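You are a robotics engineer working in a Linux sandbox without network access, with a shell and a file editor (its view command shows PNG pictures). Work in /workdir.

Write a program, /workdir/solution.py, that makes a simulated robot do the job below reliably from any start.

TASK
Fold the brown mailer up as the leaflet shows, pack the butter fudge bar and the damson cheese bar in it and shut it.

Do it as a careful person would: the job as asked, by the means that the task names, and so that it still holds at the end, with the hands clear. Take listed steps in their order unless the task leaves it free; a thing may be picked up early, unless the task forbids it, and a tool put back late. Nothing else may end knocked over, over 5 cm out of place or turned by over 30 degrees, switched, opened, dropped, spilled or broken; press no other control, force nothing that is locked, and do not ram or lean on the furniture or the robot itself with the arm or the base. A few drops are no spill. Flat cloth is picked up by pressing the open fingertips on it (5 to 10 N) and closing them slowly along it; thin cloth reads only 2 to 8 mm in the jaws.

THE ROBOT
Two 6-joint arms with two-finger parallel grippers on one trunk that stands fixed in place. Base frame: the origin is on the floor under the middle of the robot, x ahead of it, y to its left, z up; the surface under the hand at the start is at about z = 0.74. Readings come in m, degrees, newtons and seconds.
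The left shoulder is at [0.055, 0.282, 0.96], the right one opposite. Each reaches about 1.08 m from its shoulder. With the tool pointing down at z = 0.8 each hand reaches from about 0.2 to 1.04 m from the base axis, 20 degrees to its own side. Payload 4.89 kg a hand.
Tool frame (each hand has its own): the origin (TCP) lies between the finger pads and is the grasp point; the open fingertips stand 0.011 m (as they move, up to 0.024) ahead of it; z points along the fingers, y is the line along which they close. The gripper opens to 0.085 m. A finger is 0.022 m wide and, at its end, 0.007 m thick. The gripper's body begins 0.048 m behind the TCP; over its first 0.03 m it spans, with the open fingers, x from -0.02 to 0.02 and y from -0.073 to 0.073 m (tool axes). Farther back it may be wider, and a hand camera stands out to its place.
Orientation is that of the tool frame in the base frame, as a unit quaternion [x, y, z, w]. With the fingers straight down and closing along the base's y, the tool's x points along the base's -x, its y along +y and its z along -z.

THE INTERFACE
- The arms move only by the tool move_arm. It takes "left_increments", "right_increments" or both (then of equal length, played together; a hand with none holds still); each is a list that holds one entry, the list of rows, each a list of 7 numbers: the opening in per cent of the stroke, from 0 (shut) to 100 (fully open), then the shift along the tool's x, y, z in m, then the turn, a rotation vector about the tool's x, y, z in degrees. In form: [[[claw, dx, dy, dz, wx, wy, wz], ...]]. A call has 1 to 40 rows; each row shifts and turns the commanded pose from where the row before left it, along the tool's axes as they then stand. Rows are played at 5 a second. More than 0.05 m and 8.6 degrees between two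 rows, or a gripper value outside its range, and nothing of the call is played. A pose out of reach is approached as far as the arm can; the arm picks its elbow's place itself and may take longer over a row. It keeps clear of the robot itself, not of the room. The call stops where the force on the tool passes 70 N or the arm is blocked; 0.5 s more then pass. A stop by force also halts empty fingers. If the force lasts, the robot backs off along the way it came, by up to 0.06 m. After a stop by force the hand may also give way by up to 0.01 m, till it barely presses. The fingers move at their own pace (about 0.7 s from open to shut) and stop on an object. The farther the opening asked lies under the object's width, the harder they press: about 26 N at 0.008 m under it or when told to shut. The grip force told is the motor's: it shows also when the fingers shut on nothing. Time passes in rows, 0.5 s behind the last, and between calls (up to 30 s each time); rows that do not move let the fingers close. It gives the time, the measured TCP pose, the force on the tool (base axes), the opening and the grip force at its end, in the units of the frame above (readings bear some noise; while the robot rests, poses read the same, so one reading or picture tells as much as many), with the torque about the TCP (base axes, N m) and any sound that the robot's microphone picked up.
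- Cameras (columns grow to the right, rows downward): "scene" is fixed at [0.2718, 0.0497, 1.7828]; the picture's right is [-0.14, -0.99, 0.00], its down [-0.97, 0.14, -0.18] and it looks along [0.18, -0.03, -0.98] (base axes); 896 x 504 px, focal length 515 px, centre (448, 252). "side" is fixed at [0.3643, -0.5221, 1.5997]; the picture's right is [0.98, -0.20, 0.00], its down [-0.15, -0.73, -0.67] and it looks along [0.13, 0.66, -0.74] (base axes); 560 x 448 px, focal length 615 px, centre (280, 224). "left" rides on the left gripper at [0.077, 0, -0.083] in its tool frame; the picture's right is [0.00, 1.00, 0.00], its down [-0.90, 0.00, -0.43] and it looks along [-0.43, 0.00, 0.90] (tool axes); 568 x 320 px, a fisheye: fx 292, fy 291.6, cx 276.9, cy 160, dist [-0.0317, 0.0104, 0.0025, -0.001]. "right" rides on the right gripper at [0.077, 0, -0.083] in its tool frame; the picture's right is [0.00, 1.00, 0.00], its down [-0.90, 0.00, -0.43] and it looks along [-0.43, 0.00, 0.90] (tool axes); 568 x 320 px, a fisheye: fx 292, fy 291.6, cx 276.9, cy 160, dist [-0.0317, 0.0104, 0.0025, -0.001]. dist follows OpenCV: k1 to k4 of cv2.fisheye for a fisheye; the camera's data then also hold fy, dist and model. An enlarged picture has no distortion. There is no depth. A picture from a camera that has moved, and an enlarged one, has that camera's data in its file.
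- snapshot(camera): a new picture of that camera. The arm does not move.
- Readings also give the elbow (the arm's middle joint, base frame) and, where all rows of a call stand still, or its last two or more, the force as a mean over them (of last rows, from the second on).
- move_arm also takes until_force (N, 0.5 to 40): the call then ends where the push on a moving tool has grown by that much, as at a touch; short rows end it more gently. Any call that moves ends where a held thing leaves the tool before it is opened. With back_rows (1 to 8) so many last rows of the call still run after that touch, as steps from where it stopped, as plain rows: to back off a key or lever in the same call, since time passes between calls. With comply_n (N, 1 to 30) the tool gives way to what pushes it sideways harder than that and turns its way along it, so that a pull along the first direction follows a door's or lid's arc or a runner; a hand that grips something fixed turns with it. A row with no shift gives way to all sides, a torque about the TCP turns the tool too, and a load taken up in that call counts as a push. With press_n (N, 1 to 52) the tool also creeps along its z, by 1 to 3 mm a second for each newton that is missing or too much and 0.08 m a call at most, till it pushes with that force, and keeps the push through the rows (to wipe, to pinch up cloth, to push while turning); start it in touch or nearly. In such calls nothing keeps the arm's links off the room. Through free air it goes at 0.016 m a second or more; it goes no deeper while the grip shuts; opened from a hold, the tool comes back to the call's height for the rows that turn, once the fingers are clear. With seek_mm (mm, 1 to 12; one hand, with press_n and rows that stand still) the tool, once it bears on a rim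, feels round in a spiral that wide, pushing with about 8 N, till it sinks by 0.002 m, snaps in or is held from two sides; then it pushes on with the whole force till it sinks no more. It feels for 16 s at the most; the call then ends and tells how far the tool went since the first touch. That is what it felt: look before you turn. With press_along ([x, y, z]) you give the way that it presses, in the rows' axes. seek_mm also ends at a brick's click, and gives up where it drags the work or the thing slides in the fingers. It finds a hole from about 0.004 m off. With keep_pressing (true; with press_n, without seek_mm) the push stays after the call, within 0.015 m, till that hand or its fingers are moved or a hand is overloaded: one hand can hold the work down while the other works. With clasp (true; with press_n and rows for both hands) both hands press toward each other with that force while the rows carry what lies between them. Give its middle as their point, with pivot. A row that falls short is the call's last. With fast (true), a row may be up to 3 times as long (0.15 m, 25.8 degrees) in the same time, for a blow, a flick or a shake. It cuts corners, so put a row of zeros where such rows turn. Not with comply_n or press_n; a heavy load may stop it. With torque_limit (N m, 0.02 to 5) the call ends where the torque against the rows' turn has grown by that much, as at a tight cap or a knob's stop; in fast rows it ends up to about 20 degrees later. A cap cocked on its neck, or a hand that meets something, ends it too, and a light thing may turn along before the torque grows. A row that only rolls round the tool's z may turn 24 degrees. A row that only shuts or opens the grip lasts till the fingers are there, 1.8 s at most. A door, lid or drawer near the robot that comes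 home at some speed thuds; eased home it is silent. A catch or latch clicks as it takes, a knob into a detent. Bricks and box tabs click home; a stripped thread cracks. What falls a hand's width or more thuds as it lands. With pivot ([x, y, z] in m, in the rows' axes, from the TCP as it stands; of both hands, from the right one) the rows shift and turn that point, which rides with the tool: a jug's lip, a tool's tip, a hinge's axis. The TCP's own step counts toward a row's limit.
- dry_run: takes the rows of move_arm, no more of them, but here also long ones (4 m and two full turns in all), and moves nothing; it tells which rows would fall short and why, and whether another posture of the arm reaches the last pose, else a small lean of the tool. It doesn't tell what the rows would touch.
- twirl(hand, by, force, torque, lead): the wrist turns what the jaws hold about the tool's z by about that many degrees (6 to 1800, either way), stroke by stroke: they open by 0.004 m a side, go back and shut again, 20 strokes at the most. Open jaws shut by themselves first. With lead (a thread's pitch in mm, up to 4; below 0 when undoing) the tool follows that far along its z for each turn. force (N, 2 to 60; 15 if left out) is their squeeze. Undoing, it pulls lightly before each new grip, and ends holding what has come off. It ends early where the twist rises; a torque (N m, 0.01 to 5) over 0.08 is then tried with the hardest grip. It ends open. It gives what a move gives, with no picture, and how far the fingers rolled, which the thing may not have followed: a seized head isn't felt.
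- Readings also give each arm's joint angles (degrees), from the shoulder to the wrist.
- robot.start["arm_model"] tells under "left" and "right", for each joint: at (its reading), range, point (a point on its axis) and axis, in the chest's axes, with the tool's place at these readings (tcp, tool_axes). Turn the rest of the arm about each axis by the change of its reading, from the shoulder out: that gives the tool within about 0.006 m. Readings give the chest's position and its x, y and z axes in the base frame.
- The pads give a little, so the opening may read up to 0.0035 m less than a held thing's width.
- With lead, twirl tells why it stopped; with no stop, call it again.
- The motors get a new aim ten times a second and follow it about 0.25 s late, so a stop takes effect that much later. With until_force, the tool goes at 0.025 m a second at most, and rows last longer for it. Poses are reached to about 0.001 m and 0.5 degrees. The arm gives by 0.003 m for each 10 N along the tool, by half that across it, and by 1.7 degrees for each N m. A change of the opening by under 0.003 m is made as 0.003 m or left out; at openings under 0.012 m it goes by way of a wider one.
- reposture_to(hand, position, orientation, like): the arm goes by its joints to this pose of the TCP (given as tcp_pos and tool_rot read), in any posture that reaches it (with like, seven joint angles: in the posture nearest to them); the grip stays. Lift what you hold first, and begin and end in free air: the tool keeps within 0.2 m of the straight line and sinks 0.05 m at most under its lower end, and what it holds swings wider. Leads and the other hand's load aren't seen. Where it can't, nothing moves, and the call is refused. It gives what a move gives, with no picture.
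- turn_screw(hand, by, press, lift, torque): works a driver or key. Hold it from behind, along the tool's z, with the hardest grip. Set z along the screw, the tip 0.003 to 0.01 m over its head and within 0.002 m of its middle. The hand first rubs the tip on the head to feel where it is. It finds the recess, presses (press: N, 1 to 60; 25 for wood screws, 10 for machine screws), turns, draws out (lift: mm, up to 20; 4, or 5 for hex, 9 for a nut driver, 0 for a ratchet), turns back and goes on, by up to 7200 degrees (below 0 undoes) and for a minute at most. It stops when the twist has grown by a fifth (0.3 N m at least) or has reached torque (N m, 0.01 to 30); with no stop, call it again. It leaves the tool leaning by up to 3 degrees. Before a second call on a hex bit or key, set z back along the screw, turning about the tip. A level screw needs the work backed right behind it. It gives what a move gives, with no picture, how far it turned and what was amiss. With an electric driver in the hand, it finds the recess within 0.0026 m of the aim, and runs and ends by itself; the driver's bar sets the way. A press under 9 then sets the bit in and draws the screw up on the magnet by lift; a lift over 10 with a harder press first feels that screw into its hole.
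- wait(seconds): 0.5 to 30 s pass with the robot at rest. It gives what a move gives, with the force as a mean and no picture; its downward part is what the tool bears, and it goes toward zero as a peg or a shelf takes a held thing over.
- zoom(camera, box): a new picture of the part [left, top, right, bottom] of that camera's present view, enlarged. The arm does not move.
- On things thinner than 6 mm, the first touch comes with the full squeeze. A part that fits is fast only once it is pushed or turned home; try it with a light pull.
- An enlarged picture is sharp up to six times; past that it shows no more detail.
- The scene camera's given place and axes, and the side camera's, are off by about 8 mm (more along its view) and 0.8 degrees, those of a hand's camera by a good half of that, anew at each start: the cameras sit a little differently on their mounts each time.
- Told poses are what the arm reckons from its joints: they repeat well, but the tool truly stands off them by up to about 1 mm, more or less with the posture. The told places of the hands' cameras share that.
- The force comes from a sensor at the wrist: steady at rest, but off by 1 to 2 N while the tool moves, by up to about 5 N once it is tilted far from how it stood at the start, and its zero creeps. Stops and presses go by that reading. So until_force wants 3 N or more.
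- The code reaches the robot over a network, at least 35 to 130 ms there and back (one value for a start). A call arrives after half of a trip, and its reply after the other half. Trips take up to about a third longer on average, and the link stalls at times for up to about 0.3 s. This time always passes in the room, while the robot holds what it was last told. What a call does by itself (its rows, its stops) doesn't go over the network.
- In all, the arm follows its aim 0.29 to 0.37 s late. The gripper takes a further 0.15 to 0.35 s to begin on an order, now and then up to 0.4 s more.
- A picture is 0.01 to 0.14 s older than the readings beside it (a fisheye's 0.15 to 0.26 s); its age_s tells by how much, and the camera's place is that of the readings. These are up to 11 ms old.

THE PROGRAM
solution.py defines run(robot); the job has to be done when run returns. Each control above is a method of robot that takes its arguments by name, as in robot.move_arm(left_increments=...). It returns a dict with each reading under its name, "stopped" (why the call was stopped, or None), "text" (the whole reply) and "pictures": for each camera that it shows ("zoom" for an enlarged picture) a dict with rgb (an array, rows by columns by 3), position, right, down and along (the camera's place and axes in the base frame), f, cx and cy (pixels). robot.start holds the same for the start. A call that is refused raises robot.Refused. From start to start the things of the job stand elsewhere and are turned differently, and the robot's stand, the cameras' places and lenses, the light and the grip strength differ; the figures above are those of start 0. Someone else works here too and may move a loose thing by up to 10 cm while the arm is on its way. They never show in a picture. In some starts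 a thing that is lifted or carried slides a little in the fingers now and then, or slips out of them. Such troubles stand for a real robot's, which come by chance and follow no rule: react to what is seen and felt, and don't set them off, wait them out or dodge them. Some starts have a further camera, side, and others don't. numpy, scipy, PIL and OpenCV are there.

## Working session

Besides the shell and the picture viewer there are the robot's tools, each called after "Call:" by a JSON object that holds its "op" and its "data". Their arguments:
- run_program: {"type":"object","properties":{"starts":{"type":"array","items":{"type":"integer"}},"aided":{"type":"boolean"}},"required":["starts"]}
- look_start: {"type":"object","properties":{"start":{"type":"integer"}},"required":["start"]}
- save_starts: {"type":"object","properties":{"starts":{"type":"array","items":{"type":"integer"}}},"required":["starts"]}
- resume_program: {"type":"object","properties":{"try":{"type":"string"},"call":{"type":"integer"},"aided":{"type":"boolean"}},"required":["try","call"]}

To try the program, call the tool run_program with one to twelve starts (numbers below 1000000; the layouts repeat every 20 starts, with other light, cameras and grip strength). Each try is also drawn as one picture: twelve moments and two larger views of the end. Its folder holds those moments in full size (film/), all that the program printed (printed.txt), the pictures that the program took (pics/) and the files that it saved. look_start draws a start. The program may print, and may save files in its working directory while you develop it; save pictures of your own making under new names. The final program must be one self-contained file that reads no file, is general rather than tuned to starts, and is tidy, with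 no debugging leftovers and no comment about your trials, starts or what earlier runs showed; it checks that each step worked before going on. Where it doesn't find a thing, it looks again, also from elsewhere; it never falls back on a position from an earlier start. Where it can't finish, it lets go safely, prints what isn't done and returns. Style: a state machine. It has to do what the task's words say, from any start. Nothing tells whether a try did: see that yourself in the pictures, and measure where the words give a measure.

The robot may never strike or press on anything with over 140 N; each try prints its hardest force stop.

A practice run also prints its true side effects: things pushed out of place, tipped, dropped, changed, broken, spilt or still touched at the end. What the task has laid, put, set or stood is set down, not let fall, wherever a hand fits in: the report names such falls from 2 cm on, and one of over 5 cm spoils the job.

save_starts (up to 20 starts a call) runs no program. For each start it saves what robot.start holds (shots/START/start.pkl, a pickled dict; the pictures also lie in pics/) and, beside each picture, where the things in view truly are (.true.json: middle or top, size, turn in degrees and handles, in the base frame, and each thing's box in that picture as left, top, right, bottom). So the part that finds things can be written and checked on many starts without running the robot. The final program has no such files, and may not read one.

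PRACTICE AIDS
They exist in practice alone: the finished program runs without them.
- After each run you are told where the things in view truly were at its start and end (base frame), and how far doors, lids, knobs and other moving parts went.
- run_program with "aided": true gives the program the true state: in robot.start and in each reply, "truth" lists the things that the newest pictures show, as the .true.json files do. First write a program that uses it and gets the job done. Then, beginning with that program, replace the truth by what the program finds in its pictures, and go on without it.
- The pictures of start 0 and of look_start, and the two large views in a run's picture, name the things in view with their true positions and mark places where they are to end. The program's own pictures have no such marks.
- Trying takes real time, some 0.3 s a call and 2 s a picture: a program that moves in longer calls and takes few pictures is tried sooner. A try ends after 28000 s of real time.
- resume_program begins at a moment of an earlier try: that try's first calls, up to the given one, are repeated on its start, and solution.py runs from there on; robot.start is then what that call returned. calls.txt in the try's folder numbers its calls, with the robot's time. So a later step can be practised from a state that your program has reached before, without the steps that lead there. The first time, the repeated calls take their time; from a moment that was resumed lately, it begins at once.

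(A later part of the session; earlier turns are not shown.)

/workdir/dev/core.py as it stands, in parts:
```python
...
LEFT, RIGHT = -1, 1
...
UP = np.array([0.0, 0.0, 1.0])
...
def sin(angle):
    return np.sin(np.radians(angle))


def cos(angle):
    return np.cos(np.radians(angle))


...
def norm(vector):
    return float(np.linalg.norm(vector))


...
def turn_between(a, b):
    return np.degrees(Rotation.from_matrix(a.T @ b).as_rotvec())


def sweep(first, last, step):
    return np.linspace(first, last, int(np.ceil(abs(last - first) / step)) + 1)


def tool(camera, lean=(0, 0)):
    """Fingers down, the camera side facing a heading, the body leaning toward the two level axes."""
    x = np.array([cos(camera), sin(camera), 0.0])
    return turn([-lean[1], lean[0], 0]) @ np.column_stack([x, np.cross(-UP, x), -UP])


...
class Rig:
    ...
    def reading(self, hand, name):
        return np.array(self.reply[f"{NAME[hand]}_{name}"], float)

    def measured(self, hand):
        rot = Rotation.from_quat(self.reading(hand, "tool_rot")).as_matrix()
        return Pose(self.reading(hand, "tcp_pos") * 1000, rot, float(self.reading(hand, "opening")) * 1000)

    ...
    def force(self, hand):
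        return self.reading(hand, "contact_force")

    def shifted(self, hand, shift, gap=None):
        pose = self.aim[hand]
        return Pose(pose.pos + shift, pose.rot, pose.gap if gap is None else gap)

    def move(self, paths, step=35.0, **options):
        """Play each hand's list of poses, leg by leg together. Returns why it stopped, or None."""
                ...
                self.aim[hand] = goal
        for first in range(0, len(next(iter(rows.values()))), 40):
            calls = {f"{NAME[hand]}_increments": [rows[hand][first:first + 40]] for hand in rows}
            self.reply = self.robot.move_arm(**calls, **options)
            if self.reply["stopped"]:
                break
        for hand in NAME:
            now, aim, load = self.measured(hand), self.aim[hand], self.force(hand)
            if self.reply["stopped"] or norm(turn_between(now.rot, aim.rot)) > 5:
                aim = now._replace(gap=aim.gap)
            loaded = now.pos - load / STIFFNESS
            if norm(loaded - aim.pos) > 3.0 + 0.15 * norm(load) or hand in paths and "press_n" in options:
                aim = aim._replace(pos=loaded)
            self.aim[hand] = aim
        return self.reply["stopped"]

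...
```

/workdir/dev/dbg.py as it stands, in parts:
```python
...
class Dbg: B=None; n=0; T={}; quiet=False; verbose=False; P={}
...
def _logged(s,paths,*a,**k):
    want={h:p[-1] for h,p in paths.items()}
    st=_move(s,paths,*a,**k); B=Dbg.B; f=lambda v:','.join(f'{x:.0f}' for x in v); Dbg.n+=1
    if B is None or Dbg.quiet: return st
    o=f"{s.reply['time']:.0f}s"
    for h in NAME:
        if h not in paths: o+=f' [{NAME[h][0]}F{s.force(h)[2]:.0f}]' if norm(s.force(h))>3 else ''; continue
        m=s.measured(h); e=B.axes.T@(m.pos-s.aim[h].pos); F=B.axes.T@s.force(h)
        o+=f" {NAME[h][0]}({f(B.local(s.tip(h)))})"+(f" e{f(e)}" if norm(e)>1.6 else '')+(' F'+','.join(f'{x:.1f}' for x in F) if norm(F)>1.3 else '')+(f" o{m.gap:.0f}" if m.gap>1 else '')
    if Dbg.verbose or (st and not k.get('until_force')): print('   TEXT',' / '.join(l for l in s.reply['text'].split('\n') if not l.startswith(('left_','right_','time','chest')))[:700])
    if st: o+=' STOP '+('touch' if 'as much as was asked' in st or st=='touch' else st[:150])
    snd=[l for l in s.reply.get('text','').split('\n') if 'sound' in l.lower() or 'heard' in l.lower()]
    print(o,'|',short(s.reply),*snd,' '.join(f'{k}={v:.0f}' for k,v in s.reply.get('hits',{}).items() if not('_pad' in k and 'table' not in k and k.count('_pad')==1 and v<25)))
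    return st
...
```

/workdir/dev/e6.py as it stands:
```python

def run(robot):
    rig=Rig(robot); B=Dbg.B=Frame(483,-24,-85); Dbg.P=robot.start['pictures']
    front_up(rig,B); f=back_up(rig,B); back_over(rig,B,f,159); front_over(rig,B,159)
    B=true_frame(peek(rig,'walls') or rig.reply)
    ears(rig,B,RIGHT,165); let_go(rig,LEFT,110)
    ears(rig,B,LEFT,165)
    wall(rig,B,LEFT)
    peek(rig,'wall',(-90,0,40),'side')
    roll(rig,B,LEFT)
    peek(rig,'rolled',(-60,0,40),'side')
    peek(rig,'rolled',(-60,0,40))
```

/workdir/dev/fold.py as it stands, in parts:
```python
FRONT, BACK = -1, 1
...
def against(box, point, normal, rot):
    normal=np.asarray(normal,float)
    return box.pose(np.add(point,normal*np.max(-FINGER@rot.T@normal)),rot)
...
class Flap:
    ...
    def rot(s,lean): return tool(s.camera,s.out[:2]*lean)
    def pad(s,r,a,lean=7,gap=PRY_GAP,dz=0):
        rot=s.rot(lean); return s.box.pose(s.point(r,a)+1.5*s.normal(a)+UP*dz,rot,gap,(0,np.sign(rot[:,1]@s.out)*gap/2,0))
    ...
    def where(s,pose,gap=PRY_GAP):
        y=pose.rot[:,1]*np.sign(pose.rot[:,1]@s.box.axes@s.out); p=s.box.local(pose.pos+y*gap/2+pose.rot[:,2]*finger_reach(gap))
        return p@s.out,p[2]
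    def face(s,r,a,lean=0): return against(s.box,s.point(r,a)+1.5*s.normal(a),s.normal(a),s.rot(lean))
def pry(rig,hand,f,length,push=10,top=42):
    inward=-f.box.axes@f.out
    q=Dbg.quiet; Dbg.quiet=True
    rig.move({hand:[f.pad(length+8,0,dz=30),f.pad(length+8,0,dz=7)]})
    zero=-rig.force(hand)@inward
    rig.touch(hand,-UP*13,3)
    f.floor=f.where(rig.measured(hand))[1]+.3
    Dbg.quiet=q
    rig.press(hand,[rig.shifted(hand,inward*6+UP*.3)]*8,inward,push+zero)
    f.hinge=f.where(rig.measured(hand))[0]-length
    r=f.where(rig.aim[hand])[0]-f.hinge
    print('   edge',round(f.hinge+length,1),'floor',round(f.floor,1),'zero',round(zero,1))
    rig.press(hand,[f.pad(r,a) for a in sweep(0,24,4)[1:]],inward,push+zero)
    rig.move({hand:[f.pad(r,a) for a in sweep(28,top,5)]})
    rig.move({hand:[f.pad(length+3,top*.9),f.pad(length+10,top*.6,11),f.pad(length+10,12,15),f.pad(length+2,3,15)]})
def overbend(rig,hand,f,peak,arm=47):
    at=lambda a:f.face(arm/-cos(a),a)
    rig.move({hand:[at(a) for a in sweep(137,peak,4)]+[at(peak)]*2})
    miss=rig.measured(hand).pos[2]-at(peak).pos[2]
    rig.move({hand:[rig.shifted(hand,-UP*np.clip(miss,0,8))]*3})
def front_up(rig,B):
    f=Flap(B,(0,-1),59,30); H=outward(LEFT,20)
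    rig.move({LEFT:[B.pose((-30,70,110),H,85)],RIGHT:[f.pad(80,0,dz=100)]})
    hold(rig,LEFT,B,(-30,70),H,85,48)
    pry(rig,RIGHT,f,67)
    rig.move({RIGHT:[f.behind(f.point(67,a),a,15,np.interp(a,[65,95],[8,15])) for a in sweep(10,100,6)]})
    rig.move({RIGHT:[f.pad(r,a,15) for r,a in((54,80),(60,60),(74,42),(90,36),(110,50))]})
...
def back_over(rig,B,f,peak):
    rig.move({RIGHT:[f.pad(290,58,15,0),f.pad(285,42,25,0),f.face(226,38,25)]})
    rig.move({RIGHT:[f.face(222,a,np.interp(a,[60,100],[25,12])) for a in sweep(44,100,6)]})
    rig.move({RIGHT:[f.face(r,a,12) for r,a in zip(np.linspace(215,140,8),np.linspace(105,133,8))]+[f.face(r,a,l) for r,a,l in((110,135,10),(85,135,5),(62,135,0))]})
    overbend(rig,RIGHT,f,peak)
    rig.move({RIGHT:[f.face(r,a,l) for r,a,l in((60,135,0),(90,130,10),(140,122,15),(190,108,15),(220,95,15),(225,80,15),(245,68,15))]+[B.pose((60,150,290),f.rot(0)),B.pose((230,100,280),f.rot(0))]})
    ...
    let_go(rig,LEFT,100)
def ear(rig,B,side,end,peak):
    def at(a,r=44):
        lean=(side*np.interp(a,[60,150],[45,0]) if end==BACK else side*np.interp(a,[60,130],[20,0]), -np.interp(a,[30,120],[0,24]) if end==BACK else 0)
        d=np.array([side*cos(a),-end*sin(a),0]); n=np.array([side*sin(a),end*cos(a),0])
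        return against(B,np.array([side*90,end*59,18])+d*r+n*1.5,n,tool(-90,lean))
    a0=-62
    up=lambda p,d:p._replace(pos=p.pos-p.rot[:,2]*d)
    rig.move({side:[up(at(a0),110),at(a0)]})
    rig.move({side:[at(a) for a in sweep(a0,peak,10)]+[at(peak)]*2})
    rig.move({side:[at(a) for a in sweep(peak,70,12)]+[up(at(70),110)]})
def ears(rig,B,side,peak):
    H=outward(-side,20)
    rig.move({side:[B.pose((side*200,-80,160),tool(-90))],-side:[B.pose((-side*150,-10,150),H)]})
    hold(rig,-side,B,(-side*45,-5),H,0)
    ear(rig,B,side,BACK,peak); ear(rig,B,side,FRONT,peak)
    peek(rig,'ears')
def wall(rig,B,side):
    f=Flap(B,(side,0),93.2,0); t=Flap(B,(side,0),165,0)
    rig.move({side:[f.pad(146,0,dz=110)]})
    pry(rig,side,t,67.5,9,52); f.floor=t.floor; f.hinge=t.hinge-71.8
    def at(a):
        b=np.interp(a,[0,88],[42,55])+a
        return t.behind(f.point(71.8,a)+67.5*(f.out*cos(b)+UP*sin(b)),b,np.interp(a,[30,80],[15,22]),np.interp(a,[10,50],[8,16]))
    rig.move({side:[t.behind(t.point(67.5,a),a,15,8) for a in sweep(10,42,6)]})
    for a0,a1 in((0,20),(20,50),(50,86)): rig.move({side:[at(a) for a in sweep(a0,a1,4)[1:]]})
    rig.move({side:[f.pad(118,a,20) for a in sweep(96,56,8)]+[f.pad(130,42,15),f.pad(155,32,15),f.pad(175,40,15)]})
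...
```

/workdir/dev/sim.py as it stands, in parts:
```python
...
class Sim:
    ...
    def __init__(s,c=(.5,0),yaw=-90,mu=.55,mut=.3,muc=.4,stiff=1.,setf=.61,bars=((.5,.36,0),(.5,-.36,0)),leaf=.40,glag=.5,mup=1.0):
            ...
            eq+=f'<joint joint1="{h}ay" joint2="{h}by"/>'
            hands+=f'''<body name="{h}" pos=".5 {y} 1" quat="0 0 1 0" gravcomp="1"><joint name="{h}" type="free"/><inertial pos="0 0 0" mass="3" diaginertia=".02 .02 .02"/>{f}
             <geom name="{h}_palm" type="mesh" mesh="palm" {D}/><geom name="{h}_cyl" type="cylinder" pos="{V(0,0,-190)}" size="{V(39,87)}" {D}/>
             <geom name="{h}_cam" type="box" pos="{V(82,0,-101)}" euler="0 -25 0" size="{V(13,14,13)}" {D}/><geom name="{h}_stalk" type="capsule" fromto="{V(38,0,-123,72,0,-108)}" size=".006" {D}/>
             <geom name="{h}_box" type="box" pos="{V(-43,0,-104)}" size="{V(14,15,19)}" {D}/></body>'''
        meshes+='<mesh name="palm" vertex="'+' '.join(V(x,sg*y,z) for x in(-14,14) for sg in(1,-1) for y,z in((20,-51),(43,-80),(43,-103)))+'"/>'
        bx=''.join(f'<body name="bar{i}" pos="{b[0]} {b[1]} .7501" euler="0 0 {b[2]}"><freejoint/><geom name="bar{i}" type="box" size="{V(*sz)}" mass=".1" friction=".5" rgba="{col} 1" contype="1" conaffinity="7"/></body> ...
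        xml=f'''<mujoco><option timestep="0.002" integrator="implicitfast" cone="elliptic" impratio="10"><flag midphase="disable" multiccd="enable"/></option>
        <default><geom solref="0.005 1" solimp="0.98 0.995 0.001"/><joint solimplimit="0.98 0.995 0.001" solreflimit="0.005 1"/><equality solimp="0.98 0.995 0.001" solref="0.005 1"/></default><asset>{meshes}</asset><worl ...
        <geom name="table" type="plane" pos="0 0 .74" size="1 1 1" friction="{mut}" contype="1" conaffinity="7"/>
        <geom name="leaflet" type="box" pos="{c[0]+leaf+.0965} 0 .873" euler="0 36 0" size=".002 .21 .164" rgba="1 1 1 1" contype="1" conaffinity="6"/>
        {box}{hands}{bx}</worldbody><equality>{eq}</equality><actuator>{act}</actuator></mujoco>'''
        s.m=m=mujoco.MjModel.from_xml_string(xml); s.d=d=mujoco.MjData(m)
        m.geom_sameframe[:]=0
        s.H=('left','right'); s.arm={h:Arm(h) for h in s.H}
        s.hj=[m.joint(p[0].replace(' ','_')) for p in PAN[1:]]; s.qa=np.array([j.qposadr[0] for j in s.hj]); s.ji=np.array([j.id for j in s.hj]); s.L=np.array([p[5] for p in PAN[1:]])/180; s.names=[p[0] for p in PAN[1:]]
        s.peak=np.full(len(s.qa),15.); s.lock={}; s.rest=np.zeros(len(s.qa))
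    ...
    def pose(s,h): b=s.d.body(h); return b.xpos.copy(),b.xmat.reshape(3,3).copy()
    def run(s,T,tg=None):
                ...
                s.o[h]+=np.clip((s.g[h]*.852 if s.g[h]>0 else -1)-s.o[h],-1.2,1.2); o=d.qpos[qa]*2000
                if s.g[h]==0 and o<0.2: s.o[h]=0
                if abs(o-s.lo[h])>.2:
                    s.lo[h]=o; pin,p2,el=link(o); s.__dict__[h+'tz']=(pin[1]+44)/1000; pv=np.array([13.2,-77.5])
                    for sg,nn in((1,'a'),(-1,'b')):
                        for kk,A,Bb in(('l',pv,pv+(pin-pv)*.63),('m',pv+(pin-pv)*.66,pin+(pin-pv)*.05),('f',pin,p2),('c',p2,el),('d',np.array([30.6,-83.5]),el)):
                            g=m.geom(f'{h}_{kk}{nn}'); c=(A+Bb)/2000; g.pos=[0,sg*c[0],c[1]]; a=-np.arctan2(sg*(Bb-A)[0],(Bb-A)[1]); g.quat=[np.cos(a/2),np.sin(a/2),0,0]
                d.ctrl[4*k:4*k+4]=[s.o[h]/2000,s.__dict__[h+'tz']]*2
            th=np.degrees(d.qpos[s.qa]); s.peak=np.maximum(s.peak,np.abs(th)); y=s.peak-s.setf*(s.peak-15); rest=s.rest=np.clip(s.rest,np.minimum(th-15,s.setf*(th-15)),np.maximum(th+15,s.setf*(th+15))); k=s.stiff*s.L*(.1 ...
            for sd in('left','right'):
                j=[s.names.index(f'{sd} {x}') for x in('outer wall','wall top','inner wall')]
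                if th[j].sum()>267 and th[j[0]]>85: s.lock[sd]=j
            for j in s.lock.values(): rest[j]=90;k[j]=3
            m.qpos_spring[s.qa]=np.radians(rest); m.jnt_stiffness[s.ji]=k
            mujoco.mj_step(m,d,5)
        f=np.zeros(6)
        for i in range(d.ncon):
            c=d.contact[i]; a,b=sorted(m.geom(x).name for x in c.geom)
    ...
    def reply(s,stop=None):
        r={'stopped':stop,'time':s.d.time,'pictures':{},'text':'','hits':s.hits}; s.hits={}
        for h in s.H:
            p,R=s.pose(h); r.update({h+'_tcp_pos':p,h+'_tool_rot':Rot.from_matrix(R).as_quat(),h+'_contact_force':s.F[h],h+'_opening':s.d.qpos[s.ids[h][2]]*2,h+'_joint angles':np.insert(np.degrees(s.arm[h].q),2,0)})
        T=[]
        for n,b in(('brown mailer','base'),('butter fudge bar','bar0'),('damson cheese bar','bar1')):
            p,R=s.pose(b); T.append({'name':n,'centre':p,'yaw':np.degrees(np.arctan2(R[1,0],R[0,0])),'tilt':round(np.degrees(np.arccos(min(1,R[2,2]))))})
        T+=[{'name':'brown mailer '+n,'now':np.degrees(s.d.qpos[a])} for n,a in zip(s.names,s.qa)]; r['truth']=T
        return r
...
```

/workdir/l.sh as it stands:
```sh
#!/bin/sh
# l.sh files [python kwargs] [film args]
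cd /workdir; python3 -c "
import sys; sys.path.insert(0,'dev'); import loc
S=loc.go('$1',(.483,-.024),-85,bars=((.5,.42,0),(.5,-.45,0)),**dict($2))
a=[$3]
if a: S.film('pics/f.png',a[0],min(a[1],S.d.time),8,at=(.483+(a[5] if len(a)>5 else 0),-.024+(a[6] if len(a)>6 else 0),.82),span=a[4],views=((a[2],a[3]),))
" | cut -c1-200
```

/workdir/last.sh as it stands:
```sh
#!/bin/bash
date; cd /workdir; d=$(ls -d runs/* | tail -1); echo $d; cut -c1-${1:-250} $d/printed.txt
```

Call:
{"op": "resume_program", "data": {"try": "019_start11", "call": 63, "aided": true}}

```text
start 11: the program ran to its end; ended at 199 s after 24 calls; force stops 0; side effects: sweet box is still touched; picture: runs/020_start11/film.png
truly, at the start (base frame, m): brown mailer middle [0.483, -0.024, 0.741], turned -85.0 degrees; butter fudge bar middle [0.408, 0.266, 0.75], turned -41.0 degrees; brown mailer inside top [0.487, -0.024, 0.743], turned -85.0 degrees; damson cheese bar middle [0.669, -0.449, 0.75], turned 62.0 degrees; brown mailer left back ear middle [0.563, 0.1, 0.741], turned to 0.0 degrees (shut 90.0, open 0.0); brown mailer left wall top middle [0.468, 0.139, 0.741], turned to 0.0 degrees (shut 90.0, open 0.0); brown mailer left inner wall middle [0.465, 0.175, 0.741], turned to 0.0 degrees (shut 90.0, open 0.0); brown mailer left outer wall middle [0.472, 0.102, 0.741], turned to -0.0 degrees (shut 90.0, open 0.0); brown mailer left lid wing middle [0.656, 0.099, 0.741], turned to 0.0 degrees (shut 90.0, open 0.0); brown mailer left front ear middle [0.382, 0.083, 0.741], turned to -0.0 degrees (shut 90.0, open 0.0); brown mailer back wall middle [0.575, -0.016, 0.741], turned to -0.0 degrees (shut 90.0, open 0.0); brown mailer right inner wall middle [0.502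, -0.224, 0.741], turned to 0.0 degrees (shut 90.0, open 0.0); brown mailer lid middle [0.666, -0.008, 0.741], turned to -0.0 degrees (shut 90.0, open 0.0); brown mailer right wall top middle [0.498, -0.188, 0.741], turned to 0.0 degrees (shut 90.0, open 0.0); brown mailer right back ear middle [0.585, -0.132, 0.741], turned to 0.0 degrees (shut 90.0, open 0.0); brown mailer front wall middle [0.391, -0.033, 0.741], turned to 0.0 degrees (shut 90.0, open 0.0)
truly, at the end (base frame, m): brown mailer middle [0.488, -0.027, 0.741], turned -89.0 degrees; butter fudge bar middle [0.408, 0.266, 0.75], turned -41.0 degrees; brown mailer inside top [0.492, -0.027, 0.743], turned -89.0 degrees; damson cheese bar middle [0.669, -0.449, 0.75], turned 62.0 degrees; brown mailer right back ear middle [0.545, -0.119, 0.783], turned to 82.7 degrees (shut 90.0, open 0.0); brown mailer right outer wall middle [0.49, -0.154, 0.742], turned to 0.0 degrees (shut 90.0, open 0.0); brown mailer back wall middle [0.566, -0.025, 0.769], turned to 55.1 degrees (shut 90.0, open 0.0); brown mailer left back ear middle [0.563, 0.091, 0.768], turned to 2.0 degrees (shut 90.0, open 0.0); brown mailer left outer wall middle [0.486, 0.1, 0.742], turned to 0.0 degrees (shut 90.0, open 0.0); brown mailer front wall middle [0.396, -0.028, 0.742], turned to 0.1 degrees (shut 90.0, open 0.0); brown mailer right front ear middle [0.399, -0.144, 0.742], turned to 0.1 degrees (shut 90.0, open 0.0); brown mailer right wall top middle [0.49, -0.191, 0.742], turned to -0.0 degrees (shut 90.0, open 0.0); brown mailer left lid wing middle [0.612, 0.081, 0.847], turned to 14.0 degrees (shut 90.0, open 0.0); brown mailer lid middle [0.618, -0.025, 0.843], turned to -0.4 degrees (shut 90.0, open 0.0); brown mailer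 left wall top middle [0.485, 0.137, 0.742], turned to -0.4 degrees (shut 90.0, open 0.0); brown mailer left front ear middle [0.395, 0.088, 0.742], turned to 0.3 degrees (shut 90.0, open 0.0)
truly, parts that move: brown mailer left back ear turns from 90 (shut) to 0 (open) degrees: 0 at the start, -26.9 to 17.3 on the way, 2 at the end; brown mailer left wall top turns from 90 (shut) to 0 (open) degrees: 0 at the start, -0.4 to 0 on the way, -0.4 at the end; brown mailer left inner wall turns from 90 (shut) to 0 (open) degrees: 0 at the start, 0 to 0.5 on the way, 0.4 at the end; brown mailer left outer wall turns from 90 (shut) to 0 (open) degrees: -0 at the start, -0.2 to 0.3 on the way, 0 at the end; brown mailer left lid wing turns from 90 (shut) to 0 (open) degrees: 0 at the start, 0 to 36.3 on the way, 14 at the end; brown mailer left front ear turns from 90 (shut) to 0 (open) degrees: -0 at the start, -0 to 0.3 on the way, 0.3 at the end; brown mailer back wall turns from 90 (shut) to 0 (open) degrees: -0 at the start, -0 to 148.9 on the way, 55.1 at the end; brown mailer right inner wall turns from 90 (shut) to 0 (open) degrees: 0 at the start, 0 to 0 on the way, -0 at the end
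None
   free 172.7 R [47.38, -2.15, 6.76] [-4.8 -6.8 42.3] o 0.0 L [-45.9  37.8  52.3] [ 1.3  1.2 -0.2] BW66 LBE2 LLW14 L-2 RBE83 @4,7,1 y-4 None
push 62 174.0 R [47.38, -2.15, 6.76] [-5.2 -7.  42.7] o 0.0 L [-45.1  77.   52.9] [ 0.3  1.7 -0.7] BW66 LBE2 LLW14 L-2 RBE83 @4,7,1 y-4 None
   free 175.7 R [47.28, -2.14, 6.76] [-4.8 -6.8 42.1] o 0.0 L [-45.1  37.4  52.4] [ 1.   1.4 -0.8] BW66 LBE2 LLW14 L-2 RBE83 @4,7,1 y-4 None
push 56 177.0 R [47.28, -2.14, 6.76] [-5.1 -6.9 42.7] o 0.0 L [-45.2  83.2  50.1] [ 0.4  1.6 -0.8] BW64 LBE2 LLW14 RBE83 @4,7,1 y-4 None
   free 178.7 R [47.28, -2.14, 6.76] [-4.7 -6.6 42.2] o 0.0 L [-45.3  37.6  52.6] [ 0.9  1.7 -0.4] BW64 LBE2 LLW14 RBE83 @4,7,1 y-4 None
push 50 180.2 R [47.28, -2.14, 6.76] [-4.9 -6.8 42.9] o 0.0 L [-45.   88.9  47.5] [ 0.6  1.8 -0.5] BW57 LBE2 LLW14 RBE83 @4,7,1 y-4 None
   free 181.8 R [47.28, -2.14, 6.76] [-4.8 -6.6 42.1] o 0.0 L [-44.8  38.   52.4] [ 1.2  1.9 -0.4] BW57 LBE2 LLW14 RBE83 @4,7,1 y-4 None
push 44 183.3 R [47.29, -2.04, 6.76] [-5.1 -6.7 42.8] o 0.0 L [-45.1  94.1  42.8] [0.7 1.5 0. ] BW50 LBE2 LLW14 RBE83 @4,7,1 y-4 None
   free 185.2 R [47.22, -2.0, 6.74] [-4.5 -6.5 42.4] o 0.0 L [-45.4  37.6  52.2] [ 1.   1.7 -0.3] BW56 LBE2 LLW14 RBE83 @4,7,1 y-4 None
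push 35 186.7 R [47.19, -2.04, 6.76] [-4.7 -6.4 42. ] o 0.0 L [-45.1 101.4  35.3] [0.9 1.7 0.5] BW40 LBE2 LLW14 RBE83 @4,7,1 y-4 None
   free 188.3 R [47.19, -2.04, 6.76] [-4.9 -6.9 42.2] o 0.0 L [-44.9  37.3  52.6] [ 1.1  1.7 -0.7] BW55 LBE2 LLW14 RBE83 @4,7,1 y-4 None
wait 198.9 R [47.1, -1.93, 6.76] [-4.5 -6.4 42.4] o 0.0 L [-44.9  37.3  52.6] [ 0.8  1.7 -0.5] BW55 LBE2 LLW14 RBE83 @4,7,1 y-4 None
time: 198.9
left_tcp_pos: [0.5041, 0.0271, 0.8135]
left_tool_rot: [-0.041, 0.972, -0.077, 0.219]
left_contact_force: [0.8, 1.7, -0.5]
left_mean force: [0.98, 1.65, -0.54]
left_ft_torque: [-0.25, 0.06, -0.07]
left_opening: 0.0
left_gripper_force: 36.5
left_joint angles: [31.0, 28.9, 0.0, 123.4, 178.4, 96.4, 34.4]
left_elbow: [0.2321, 0.3081, 1.3322]
right_tcp_pos: [0.4837, -0.079, 0.7688]
right_tool_rot: [0.727, -0.665, -0.124, -0.119]
right_contact_force: [-4.5, -6.4, 42.4]
right_mean force: [-4.59, -6.73, 42.38]
right_still pressing with: 42
right_ft_torque: [-0.23, -0.12, -0.03]
right_opening: 0.0
right_gripper_force: 34.7
right_joint angles: [15.6, 28.1, 0.0, 124.0, 156.3, 70.7, -78.7]
right_elbow: [0.2512, -0.3593, 1.3349]
chest position: [-0.0007, 0.0001, 0.9601]
chest axes: [[1.0, 0.0, 0.0008], [0.0, 1.0, 0.0], [-0.0008, 0.0, 1.0]]
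```

```bash
cd /workdir && ./last.sh 170 | head -18
```

```text
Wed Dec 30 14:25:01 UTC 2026
runs/020_start11
start 154.2 R [44.94, -4.48, 6.8] [-11.4  -2.7  44.1] o 0.0 L [-199.7  -81.1  160.2] [-0.2 -0.5 -0.3] BW72 LBE-10 RBE83 @0,0,1 y0 None
wait 155.3 R [44.94, -4.48, 6.8] [-11.5  -2.8  44. ] o 0.0 L [-199.7  -81.1  160.2] [-0.1 -0.5 -0.3] BW72 LBE-10 RBE83 @0,0,1 y0 None
wait 156.4 R [44.94, -4.48, 6.8] [-11.5  -2.7  43.9] o 0.0 L [-199.7  -81.1  160.2] [-0.1 -0.3 -0.3] BW72 LBE-10 RBE83 @0,0,1 y0 None
wait 157.4 R [44.94, -4.48, 6.8] [-11.6  -2.7  44. ] o 0.0 L [-199.7  -81.1  160.2] [ 0.1 -0.5 -0.3] BW72 LBE-10 RBE83 @0,0,1 y0 None
in 110 159.5 R [44.95, -4.45, 6.8] [-11.2  -2.2  41.1] o 0.0 L [-173.4  105.8   95.9] [ 0.3 -1.4 -0.6] BW72 LBE-10 RBE83 @0,0,1 y0 None
in 80 161.2 R [44.95, -4.38, 6.8] [-11.2  -2.5  42. ] o 0.0 L [-152.   106.    73.7] [ 0.6 -1.  -0.9] BW72 LBE-10 RBE83 @0,0,1 y0 None
in 60 162.1 R [44.85, -4.44, 6.8] [-11.   -2.5  41.5] o 0.0 L [-138.1  105.7   59.2] [ 0.3 -0.7 -0.2] BW72 LBE-10 RBE83 @0,0,1 y0 None
in 45 163.0 R [44.85, -4.44, 6.8] [-11.1  -2.7  41.7] o 0.0 L [-127.5  106.1   49. ] [ 0.6 -0.6 -0.2] BW72 LBE-10 RBE83 @0,0,1 y0 None
in 30 163.9 R [46.08, -3.27, 6.66] [-8.4 -5.1 40.3] o 0.0 L [-120.9  107.9   40.9] [ 1.6 11.3  4.7] BW73 LBE-10 RBE83 @1,3,1 y-2 None
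in 15 164.8 R [47.47, -2.18, 6.72] [-5.2 -8.9 40. ] o 0.0 L [-110.9  108.    31. ] [ 1.5 12.4  4.6] BW68 LLW15 RBE83 @4,7,1 y-4 None
in 0 165.7 R [47.47, -2.18, 6.72] [-4.8 -9.3 38.9] o 0.0 L [-101.3  108.3   21.2] [ 3.9 14.1  9.9] BW53 LBE17 LLW36 RBE83 @4,7,1 y-4 None
inside 170.0 R [47.38, -2.15, 6.76] [-5.4 -6.9 43.2] o 0.0 L [-45.7  29.8  54.1] [ 0.5  1.6 -0.6] BW66 LBE2 LLW14 L-2 RBE83 @4,7,1 y-4 None
push 68 171.2 R [47.38, -2.15, 6.76] [-4.8 -6.8 42. ] o 0.0 L [-45.3  71.   54.5] [ 0.5  2.2 -0.5] BW66 LBE2 LLW14 L-2 RBE83 @4,7,1 y-4 None
   free 172.7 R [47.38, -2.15, 6.76] [-4.8 -6.8 42.3] o 0.0 L [-45.9  37.8  52.3] [ 1.3  1.2 -0.2] BW66 LBE2 LLW14 L-2 RBE83 @4,7,1 y-4 None
push 62 174.0 R [47.38, -2.15, 6.76] [-5.2 -7.  42.7] o 0.0 L [-45.1  77.   52.9] [ 0.3  1.7 -0.7] BW66 LBE2 LLW14 L-2 RBE83 @4,7,1 y-4 None
   free 175.7 R [47.28, -2.14, 6.76] [-4.8 -6.8 42.1] o 0.0 L [-45.1  37.4  52.4] [ 1.   1.4 -0.8] BW66 LBE2 LLW14 L-2 RBE83 @4,7,1 y-4 None
```

```bash
cd /workdir
python3 - <<'E'
s=open('dev/sim.py').read()
a=s.index("            th=np.degrees(d.qpos[s.qa]); s.peak"); b=s.index("            for sd in('left','right'):")
s=s[:a]+'''            th=np.degrees(d.qpos[s.qa]); s.peak=np.maximum(s.peak,np.abs(th)); y=s.peak-s.setf*(s.peak-15); tq=s.stiff*s.L*(.11+.16*np.exp(-(s.peak-15)/60)); tf=.017*s.stiff*s.L; m.dof_frictionloss[m.jnt_dofadr[s.ji]]=tf
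            k=(tq-2*tf)/np.radians(y); y=np.degrees((tq-tf)/k); rest=s.rest=np.clip(s.rest,th-y,th+y); rest=rest.copy()
'''+s[b:]
s=s.replace('<joint solimplimit=','<joint solimpfriction="0.9999 0.9999 0.001" solreffriction="0.005 1" solimplimit=')
open('dev/sim.py','w').write(s)

s=open('dev/core.py').read()
s=s.replace('''            if self.reply["stopped"] or norm(turn_between(now.rot, aim.rot)) > 5:
''','''            twist = 1.2 + 2.5 * norm(self.reading(hand, "ft_torque"))
            if self.reply["stopped"] or norm(turn_between(now.rot, aim.rot)) > twist:
''').replace("> 3.0 + 0.15 * norm(load)","> 2.2 + 0.15 * norm(load)")
open('dev/core.py','w').write(s)
s=open('dev/sim.py').read()
s=s.replace("h+'_contact_force':s.F[h],","h+'_contact_force':s.F[h],h+'_ft_torque':-s.d.xfrc_applied[s.ids[h][0],3:],")
open('dev/sim.py','w').write(s)
s=open('dev/dbg.py').read()
s=s.replace("if Dbg.verbose or (st and not k.get('until_force')):","if Dbg.verbose or (st and not k.get('until_force')) or (not st and any(w in s.reply['text'] for w in('reach','short','measured one'))):")
s=s.replace("    if B is None or Dbg.quiet: return st\n","    if B is None or (Dbg.quiet and not (st and not k.get('until_force'))): return st\n")
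open('dev/dbg.py','w').write(s)

s=open('dev/fold.py').read()
s=s.replace("def pry(rig,hand,f,length,push=10,top=42):","def pry(rig,hand,f,length,push=14,top=42):")
s=s.replace("inward*6+UP*.3","inward*6-UP*.8").replace("f.floor=f.where(rig.measured(hand))[1]+.3","f.floor=f.where(rig.measured(hand))[1]")
s=s.replace("""    r=f.where(rig.aim[hand])[0]-f.hinge
""","""    r=f.where(rig.aim[hand])[0]-f.hinge; f.floor=f.where(rig.measured(hand))[1]-.3
""")
s=s.replace("pry(rig,side,t,67.5,9,52)","pry(rig,side,t,67.5,12,52)")
a=s.index("def overbend"); b=s.index("def front_up")
s=s[:a]+'''def overbend(rig,hand,f,peak,arm=47):
    at=lambda a:f.face(arm/-cos(a),a)
    rig.move({hand:[at(a) for a in sweep(137,peak,3)]+[at(peak)]*2})
    for _ in range(3):
        miss=rig.measured(hand).pos-at(peak).pos
        if miss[2]<1.5 or rig.force(hand)[2]>42: break
        rig.move({hand:[rig.shifted(hand,-np.clip(miss,-5,5))]*3})
'''+s[b:]
s=s.replace("[f.pad(290,58,15,0),f.pad(285,42,25,0),f.face(226,38,25)]","[f.pad(280,58,0,0),f.pad(270,47,0,0),f.face(226,44,15)]")
s=s.replace("[f.face(222,a,np.interp(a,[60,100],[25,12])) for a in sweep(44,100,6)]","[f.face(222,a,15) for a in sweep(48,100,4)]")
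s=s.replace("rig.move({RIGHT:[f.face(r,a,12) for r,a in zip(np.linspace(215,140,8),np.linspace(105,133,8))]+[f.face(r,a,l) for r,a,l in((110,135,10),(85,135,5),(62,135,0))]})",
"rig.move({RIGHT:[f.face(r,a,12) for r,a in zip(np.linspace(215,140,8),np.linspace(105,131,8))]+[f.face(r,a,l) for r,a,l in((110,132,10),(85,132,5),(60,132,0))]},step=15)")
a=s.index("def ear("); b=s.index("def ears(")
s=s[:a]+'''def ear(rig,B,side,end,peak):
    def at(a,r=44):
        lean=(side*np.interp(a,[50,150],[50,0]), -np.interp(a,[30,120],[0,24])) if end==BACK else (side*np.interp(a,[60,130],[25,0]),0)
        d=np.array([side*cos(a),-end*sin(a),0]); n=np.array([side*sin(a),end*cos(a),0])
        return against(B,np.array([side*90,end*59,np.interp(a,[50,130],[26,15])])+d*r+n*1.5,n,tool(-90,lean))
    start=B.pose((side*128,end*135,26),B.axes.T@at(0).rot)
    up=lambda p,d:p._replace(pos=p.pos-p.rot[:,2]*d)
    rig.move({side:[up(start,120),up(start,30)]})
    rig.move({side:[start]+[at(a) for a in sweep(0,peak,10)]+[at(peak)]*2},step=12)
    rig.move({side:[at(a) for a in sweep(peak,60,12)]+[up(at(60),110)]},step=20)
'''+s[b:]
s=s.replace("    ear(rig,B,side,BACK,peak); ear","    rig.move({side:[B.pose((side*240,120,150),tool(-90,(side*30,0)))]})\n    ear(rig,B,side,BACK,peak); ear")
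open('dev/fold.py','w').write(s)
E
./l.sh fold.py,e6.py stiff=1.3 | cut -c1-230
```

```text
3s l(-30,70,110) o85 r(30,-119,102) o40 |  @-0,0,1 y0 
14s [lF48] r(30,-105,3) e0,-6,1 F0.4,-13.8,1.3 o41 |  @0,0,1 y0 right_pada|table=2
   edge 125.3 floor 0.3 zero -0.0
16s [lF48] r(31,-100,28) e1,-5,0 F1.3,-13.7,0.2 o41 | FW21 @0,1,1 y0 
18s [lF48] r(30,-90,46) e0,-5,2 F1.1,-11.5,4.1 o41 | FW39 @0,1,1 y0 
19s [lF48] r(30,-108,9) o40 | FW14 @0,1,1 y0 
23s [lF48] r(30,-32,60) e-0,-1,1 F-0.1,-3.2,3.5 o40 | FW99 @0,1,1 y0 
25s [lF48] r(30,-111,90) o40 | FW49 @0,1,1 y0 
30s r(25,290,93) o40 | FW49 @0,1,2 y0 
41s [lF42] r(25,283,3) e0,5,1 F1.0,13.7,1.3 o41 | FW49 @-1,0,2 y0 right_padb|table=2
   edge 302.8 floor 0.3 zero 0.0
43s [lF42] r(26,278,26) e1,5,0 F1.5,13.4,0.5 o41 | FW49 TF21 @-1,-0,2 y-0 
44s [lF42] r(26,268,43) e1,4,2 F1.4,10.9,4.1 o41 | FW49 TF39 @-1,-1,2 y-0 
46s [lF42] r(25,285,9) o40 | FW49 TF13 @-1,-1,2 y-0 
49s [lF42] r(25,240,47) e0,2,1 F0.0,4.1,1.6 o40 | FW49 TF66 @-1,-1,2 y-0 
52s [lF42] r(25,255,38) F0.1,1.1,3.0 o3 | FW49 TF68 @-2,-1,2 y-0 
61s [lF42] r(25,244,98) F-0.1,0.7,-1.1 o3 | BW12 FW48 L10 TF46 @-0,-1,3 y-0 
63s [lF42] r(25,186,177) F0.6,2.0,-0.1 o3 | BW43 FW48 L10 TF23 @-1,-2,2 y-0 
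66s [lF42] r(25,59,222) F0.1,1.9,5.5 o3 | BW85 FW48 L6 @-1,-2,1 y-0 
69s [lF42] r(24,-65,175) e-1,-2,0 F-1.5,-3.2,6.1 o3 | BW130 FW48 L3 TF-43 @-0,-2,1 y-0 
74s [lF42] r(25,120,255) e0,-1,-1 o40 | BW57 FW48 @-0,-2,2 y-0 
76s [lF42] r(25,232,147) | BW57 FW48 @-0,-2,2 y-0 
79s [lF42] r(25,30,221) e0,-1,-2 | BW98 FW48 L3 @-0,-2,2 y-0 right_backa|tuck_flap=1
84s [lF42] r(25,24,50) F0.0,1.4,0.6 | BW131 FW48 @-0,-2,1 y-0 right_backa|tuck_flap=1 lid|right_backa=3
87s [lF42] r(25,13,27) e0,-0,3 F-0.0,-0.6,12.8 | BW155 FW48 LBE-44 RBE-44 @-0,-2,1 y-0 
88s [lF42] r(25,13,23) e0,-0,3 F0.0,-0.9,10.8 | BW158 FW48 LBE-56 RBE-56 @-0,-2,1 y-0 
93s [lF42] r(230,99,279) e-0,-1,-1 | BW83 FW48 LBE-24 RBE-24 @-0,-2,2 y-0 
97s [lF42] r(25,-150,14) | BW83 FW48 LBE-24 RBE-24 @-0,-2,2 y-0 
101s [lF42] r(25,-30,51) F0.1,-2.8,0.5 | BW83 FW128 LBE-24 RBE-24 @-0,-0,2 y0 front_wall|right_backb=4
103s [lF42] r(25,-14,32) e-0,-1,9 F-0.0,-1.2,20.0 | BW83 FW151 LBE-24 LFE-19 RBE-24 RFE-19 @-0,0,1 y0 
105s [lF42] r(25,-12,23) e-0,0,5 F-0.1,1.0,11.2 | BW83 FW159 LBE-24 LFE-55 RBE-24 RFE-55 @-0,0,1 y0 
108s [lF42] r(40,-115,100) | BW83 FW71 LBE-24 LFE-22 LOW-2 RBE-24 RFE-19 @-1,-2,3 y-0 front_wall|right_backb=16
112s l(-150,-10,150) r(200,-81,160) | BW82 FW71 LBE-24 LFE-22 RBE-24 RFE-19 @0,-0,2 y0 t1 
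120s [lF42] r(240,120,150) | BW78 FW75 LBE-24 LFE-20 RBE-24 RFE-19 @1,-1,1 y-0 
122s [lF42] r(151,135,45) | BW78 FW75 LBE-24 LFE-20 RBE-24 RFE-19 @1,-2,1 y-0 
128s [lF41] r(51,35,15) | BW77 FW75 LBE-24 LFE-20 RBE165 RFE-19 @1,-3,1 y-1 left_ca|left_lid_wing=1 right_back_ear|right_backa=2
132s [lF42] r(200,13,101) | BW78 FW75 LBE-24 LFE-20 RBE91 RFE-19 @2,-3,1 y-1 
135s [lF42] r(141,-135,53) | BW78 FW75 LBE-24 LFE-20 RBE91 RFE-19 @2,-3,1 y-2 
141s [lF42] r(51,-34,15) | BW78 FW76 LBE-24 LFE-20 RBE91 RFE156 @2,-4,1 y-2 front_wall|left_cb=2 right_backa|right_front_ear=4 right_front_ear|right_ma=4 right_fa|right_front_ear=1
145s [lF42] r(170,-28,124) | BW77 FW74 LBE-24 LFE-19 RBE70 RFE65 @2,-7,1 y-3 right_backa|right_front_ear=8
149s l(-200,-80,160) r(150,-10,150) | BW77 FW75 LBE-24 LFE-19 RBE70 RFE65 @1,-7,1 y-3 
157s l(-240,120,150) [rF42] | BW77 FW75 LBE-24 LFE-19 RBE70 RFE65 @1,-7,1 y-3 
159s l(-151,135,45) [rF42] | BW77 FW75 LBE-24 LFE-19 RBE70 RFE65 @1,-7,1 y-3 
165s l(-51,35,15) F-1.0,-0.9,0.2 [rF42] | BW71 FW75 LBE161 LFE-19 RBE70 RFE65 @2,-7,1 y-3 lid|right_cb=1 left_back_ear|left_backb=2
169s l(-200,13,101) [rF42] | BW71 FW75 LBE89 LFE-19 RBE70 RFE65 @2,-7,1 y-3 left_back_ear|left_backb=0
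172s l(-141,-135,53) [rF42] | BW71 FW75 LBE89 LFE-19 RBE70 RFE65 @2,-7,1 y-3 
178s l(-51,-34,15) [rF42] | BW71 FW78 LBE89 LFE158 RBE70 RFE65 @2,-7,1 y-3 left_backb|left_front_ear=4 left_fb|left_front_ear=2 left_front_ear|left_mb=1
182s l(-170,-28,124) [rF42] | BW71 FW68 LBE89 LFE85 RBE70 RFE65 @2,-7,1 y-3 left_fb|left_front_ear=1 left_backb|left_front_ear=0
183s l(-219,-0,112) o40 [rF42] | BW71 FW68 LBE89 LFE85 RBE70 RFE65 @2,-7,1 y-3 
188s l(-210,-0,3) e-5,-0,1 F-11.8,-0.0,1.4 o41 [rF42] | BW71 FW68 LBE89 LFE85 RBE70 RFE65 @2,-7,1 y-3 left_pada|table=2
   edge 230.3 floor 0.4 zero 0.0
190s l(-206,-0,29) e-5,-0,1 F-12.0,-0.1,2.2 o41 [rF42] | BW71 FW68 LBE89 LFE85 LIW9 LOW2 LWT9 RBE70 RFE65 @2,-7,1 y-3 
192s l(-186,-1,55) e-3,-1,2 F-8.7,-1.4,6.0 o40 [rF42] | BW71 FW68 LBE89 LFE85 LIW35 LWT15 RBE70 RFE65 @2,-7,1 y-3 
194s l(-213,0,9) o40 [rF42] | BW71 FW68 LBE89 LFE85 LIW9 RBE70 RFE65 @2,-7,1 y-3 
196s l(-194,-0,44) e-2,-0,1 F-5.2,-0.9,1.6 o40 [rF42] | BW71 FW68 LBE89 LFE85 LIW29 LWT11 RBE70 RFE65 @2,-7,1 y-3 
197s l(-167,-1,83) F-2.9,-1.7,0.1 o40 [rF42] | BW71 FW68 LBE89 LFE85 LIW34 LOW18 LWT15 RBE70 RFE65 @3,-6,1 y-3 
200s l(-111,-0,115) F-2.4,-0.4,2.2 o40 [rF42] | BW71 FW68 LBE89 LFE85 LIW41 LOW46 LWT15 RBE70 RFE65 @3,-6,1 y-3 
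202s l(-38,0,116) F-1.3,0.2,1.8 o40 [rF42] | BW71 FW68 LBE93 LFE93 LIW33 LOW91 LWT12 RBE70 RFE65 @3,-6,1 y-3 
205s l(-207,0,118) o40 [rF42] | BW71 FW68 LBE89 LFE87 LIW14 LOW41 RBE70 RFE65 @3,-6,1 y-3 
209s l(-106,-6,110) F-1.7,0.1,0.4 o62 [rF42] | BW71 FW68 LBE93 LFE93 LIW26 LOW91 LWT8 RBE70 RFE65 @3,-6,1 y-3 left_cb|left_inner_wall=0 left_fb|left_inner_wall=0 left_backb|left_inner_wall=2
211s l(-76,-6,72) e-1,-0,2 F-1.6,-0.4,3.7 o62 [rF42] | BW70 FW68 LBE105 LFE105 LIW76 LOW95 LWT15 RBE70 RFE65 @3,-6,1 y-3 left_backb|left_inner_wall=2
213s l(-78,-5,34) e4,1,9 F9.0,2.0,22.5 o31 [rF42] | BW69 FW68 LBE90 LFE90 LIW124 LOW90 LWT25 RBE70 RFE65 @2,-6,1 y-3 
214s l(-81,-5,31) e3,1,7 F8.7,1.6,16.5 o24 [rF42] | BW70 FW68 LBE90 LFE90 LIW128 LOW90 LWT31 RBE70 RFE65 @2,-6,1 y-3 
216s l(-84,-6,29) e3,0,5 F8.1,1.0,12.7 o19 [rF42] | BW70 FW69 LBE90 LFE90 LIW130 LOW90 LWT35 RBE70 RFE65 @2,-6,1 y-3 
217s l(-86,-6,28) e3,0,4 F7.2,0.5,10.4 o16 [rF42] | BW71 FW69 LBE90 LFE90 LIW132 LOW90 LWT38 RBE70 RFE65 @2,-7,1 y-3 
218s l(-89,-6,26) e0,-0,2 F0.3,-0.1,4.5 o11 [rF42] | BW73 FW71 LBE89 LFE90 LIW108 LOW89 LWT70 RBE70 RFE65 @1,-6,1 y-3 
221s l(-90,-6,110) o30 [rF42] | BW75 FW74 LBE89 LFE89 LIW81 LOW88 LWT56 RBE70 RFE65 @0,-6,1 y-3 
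```

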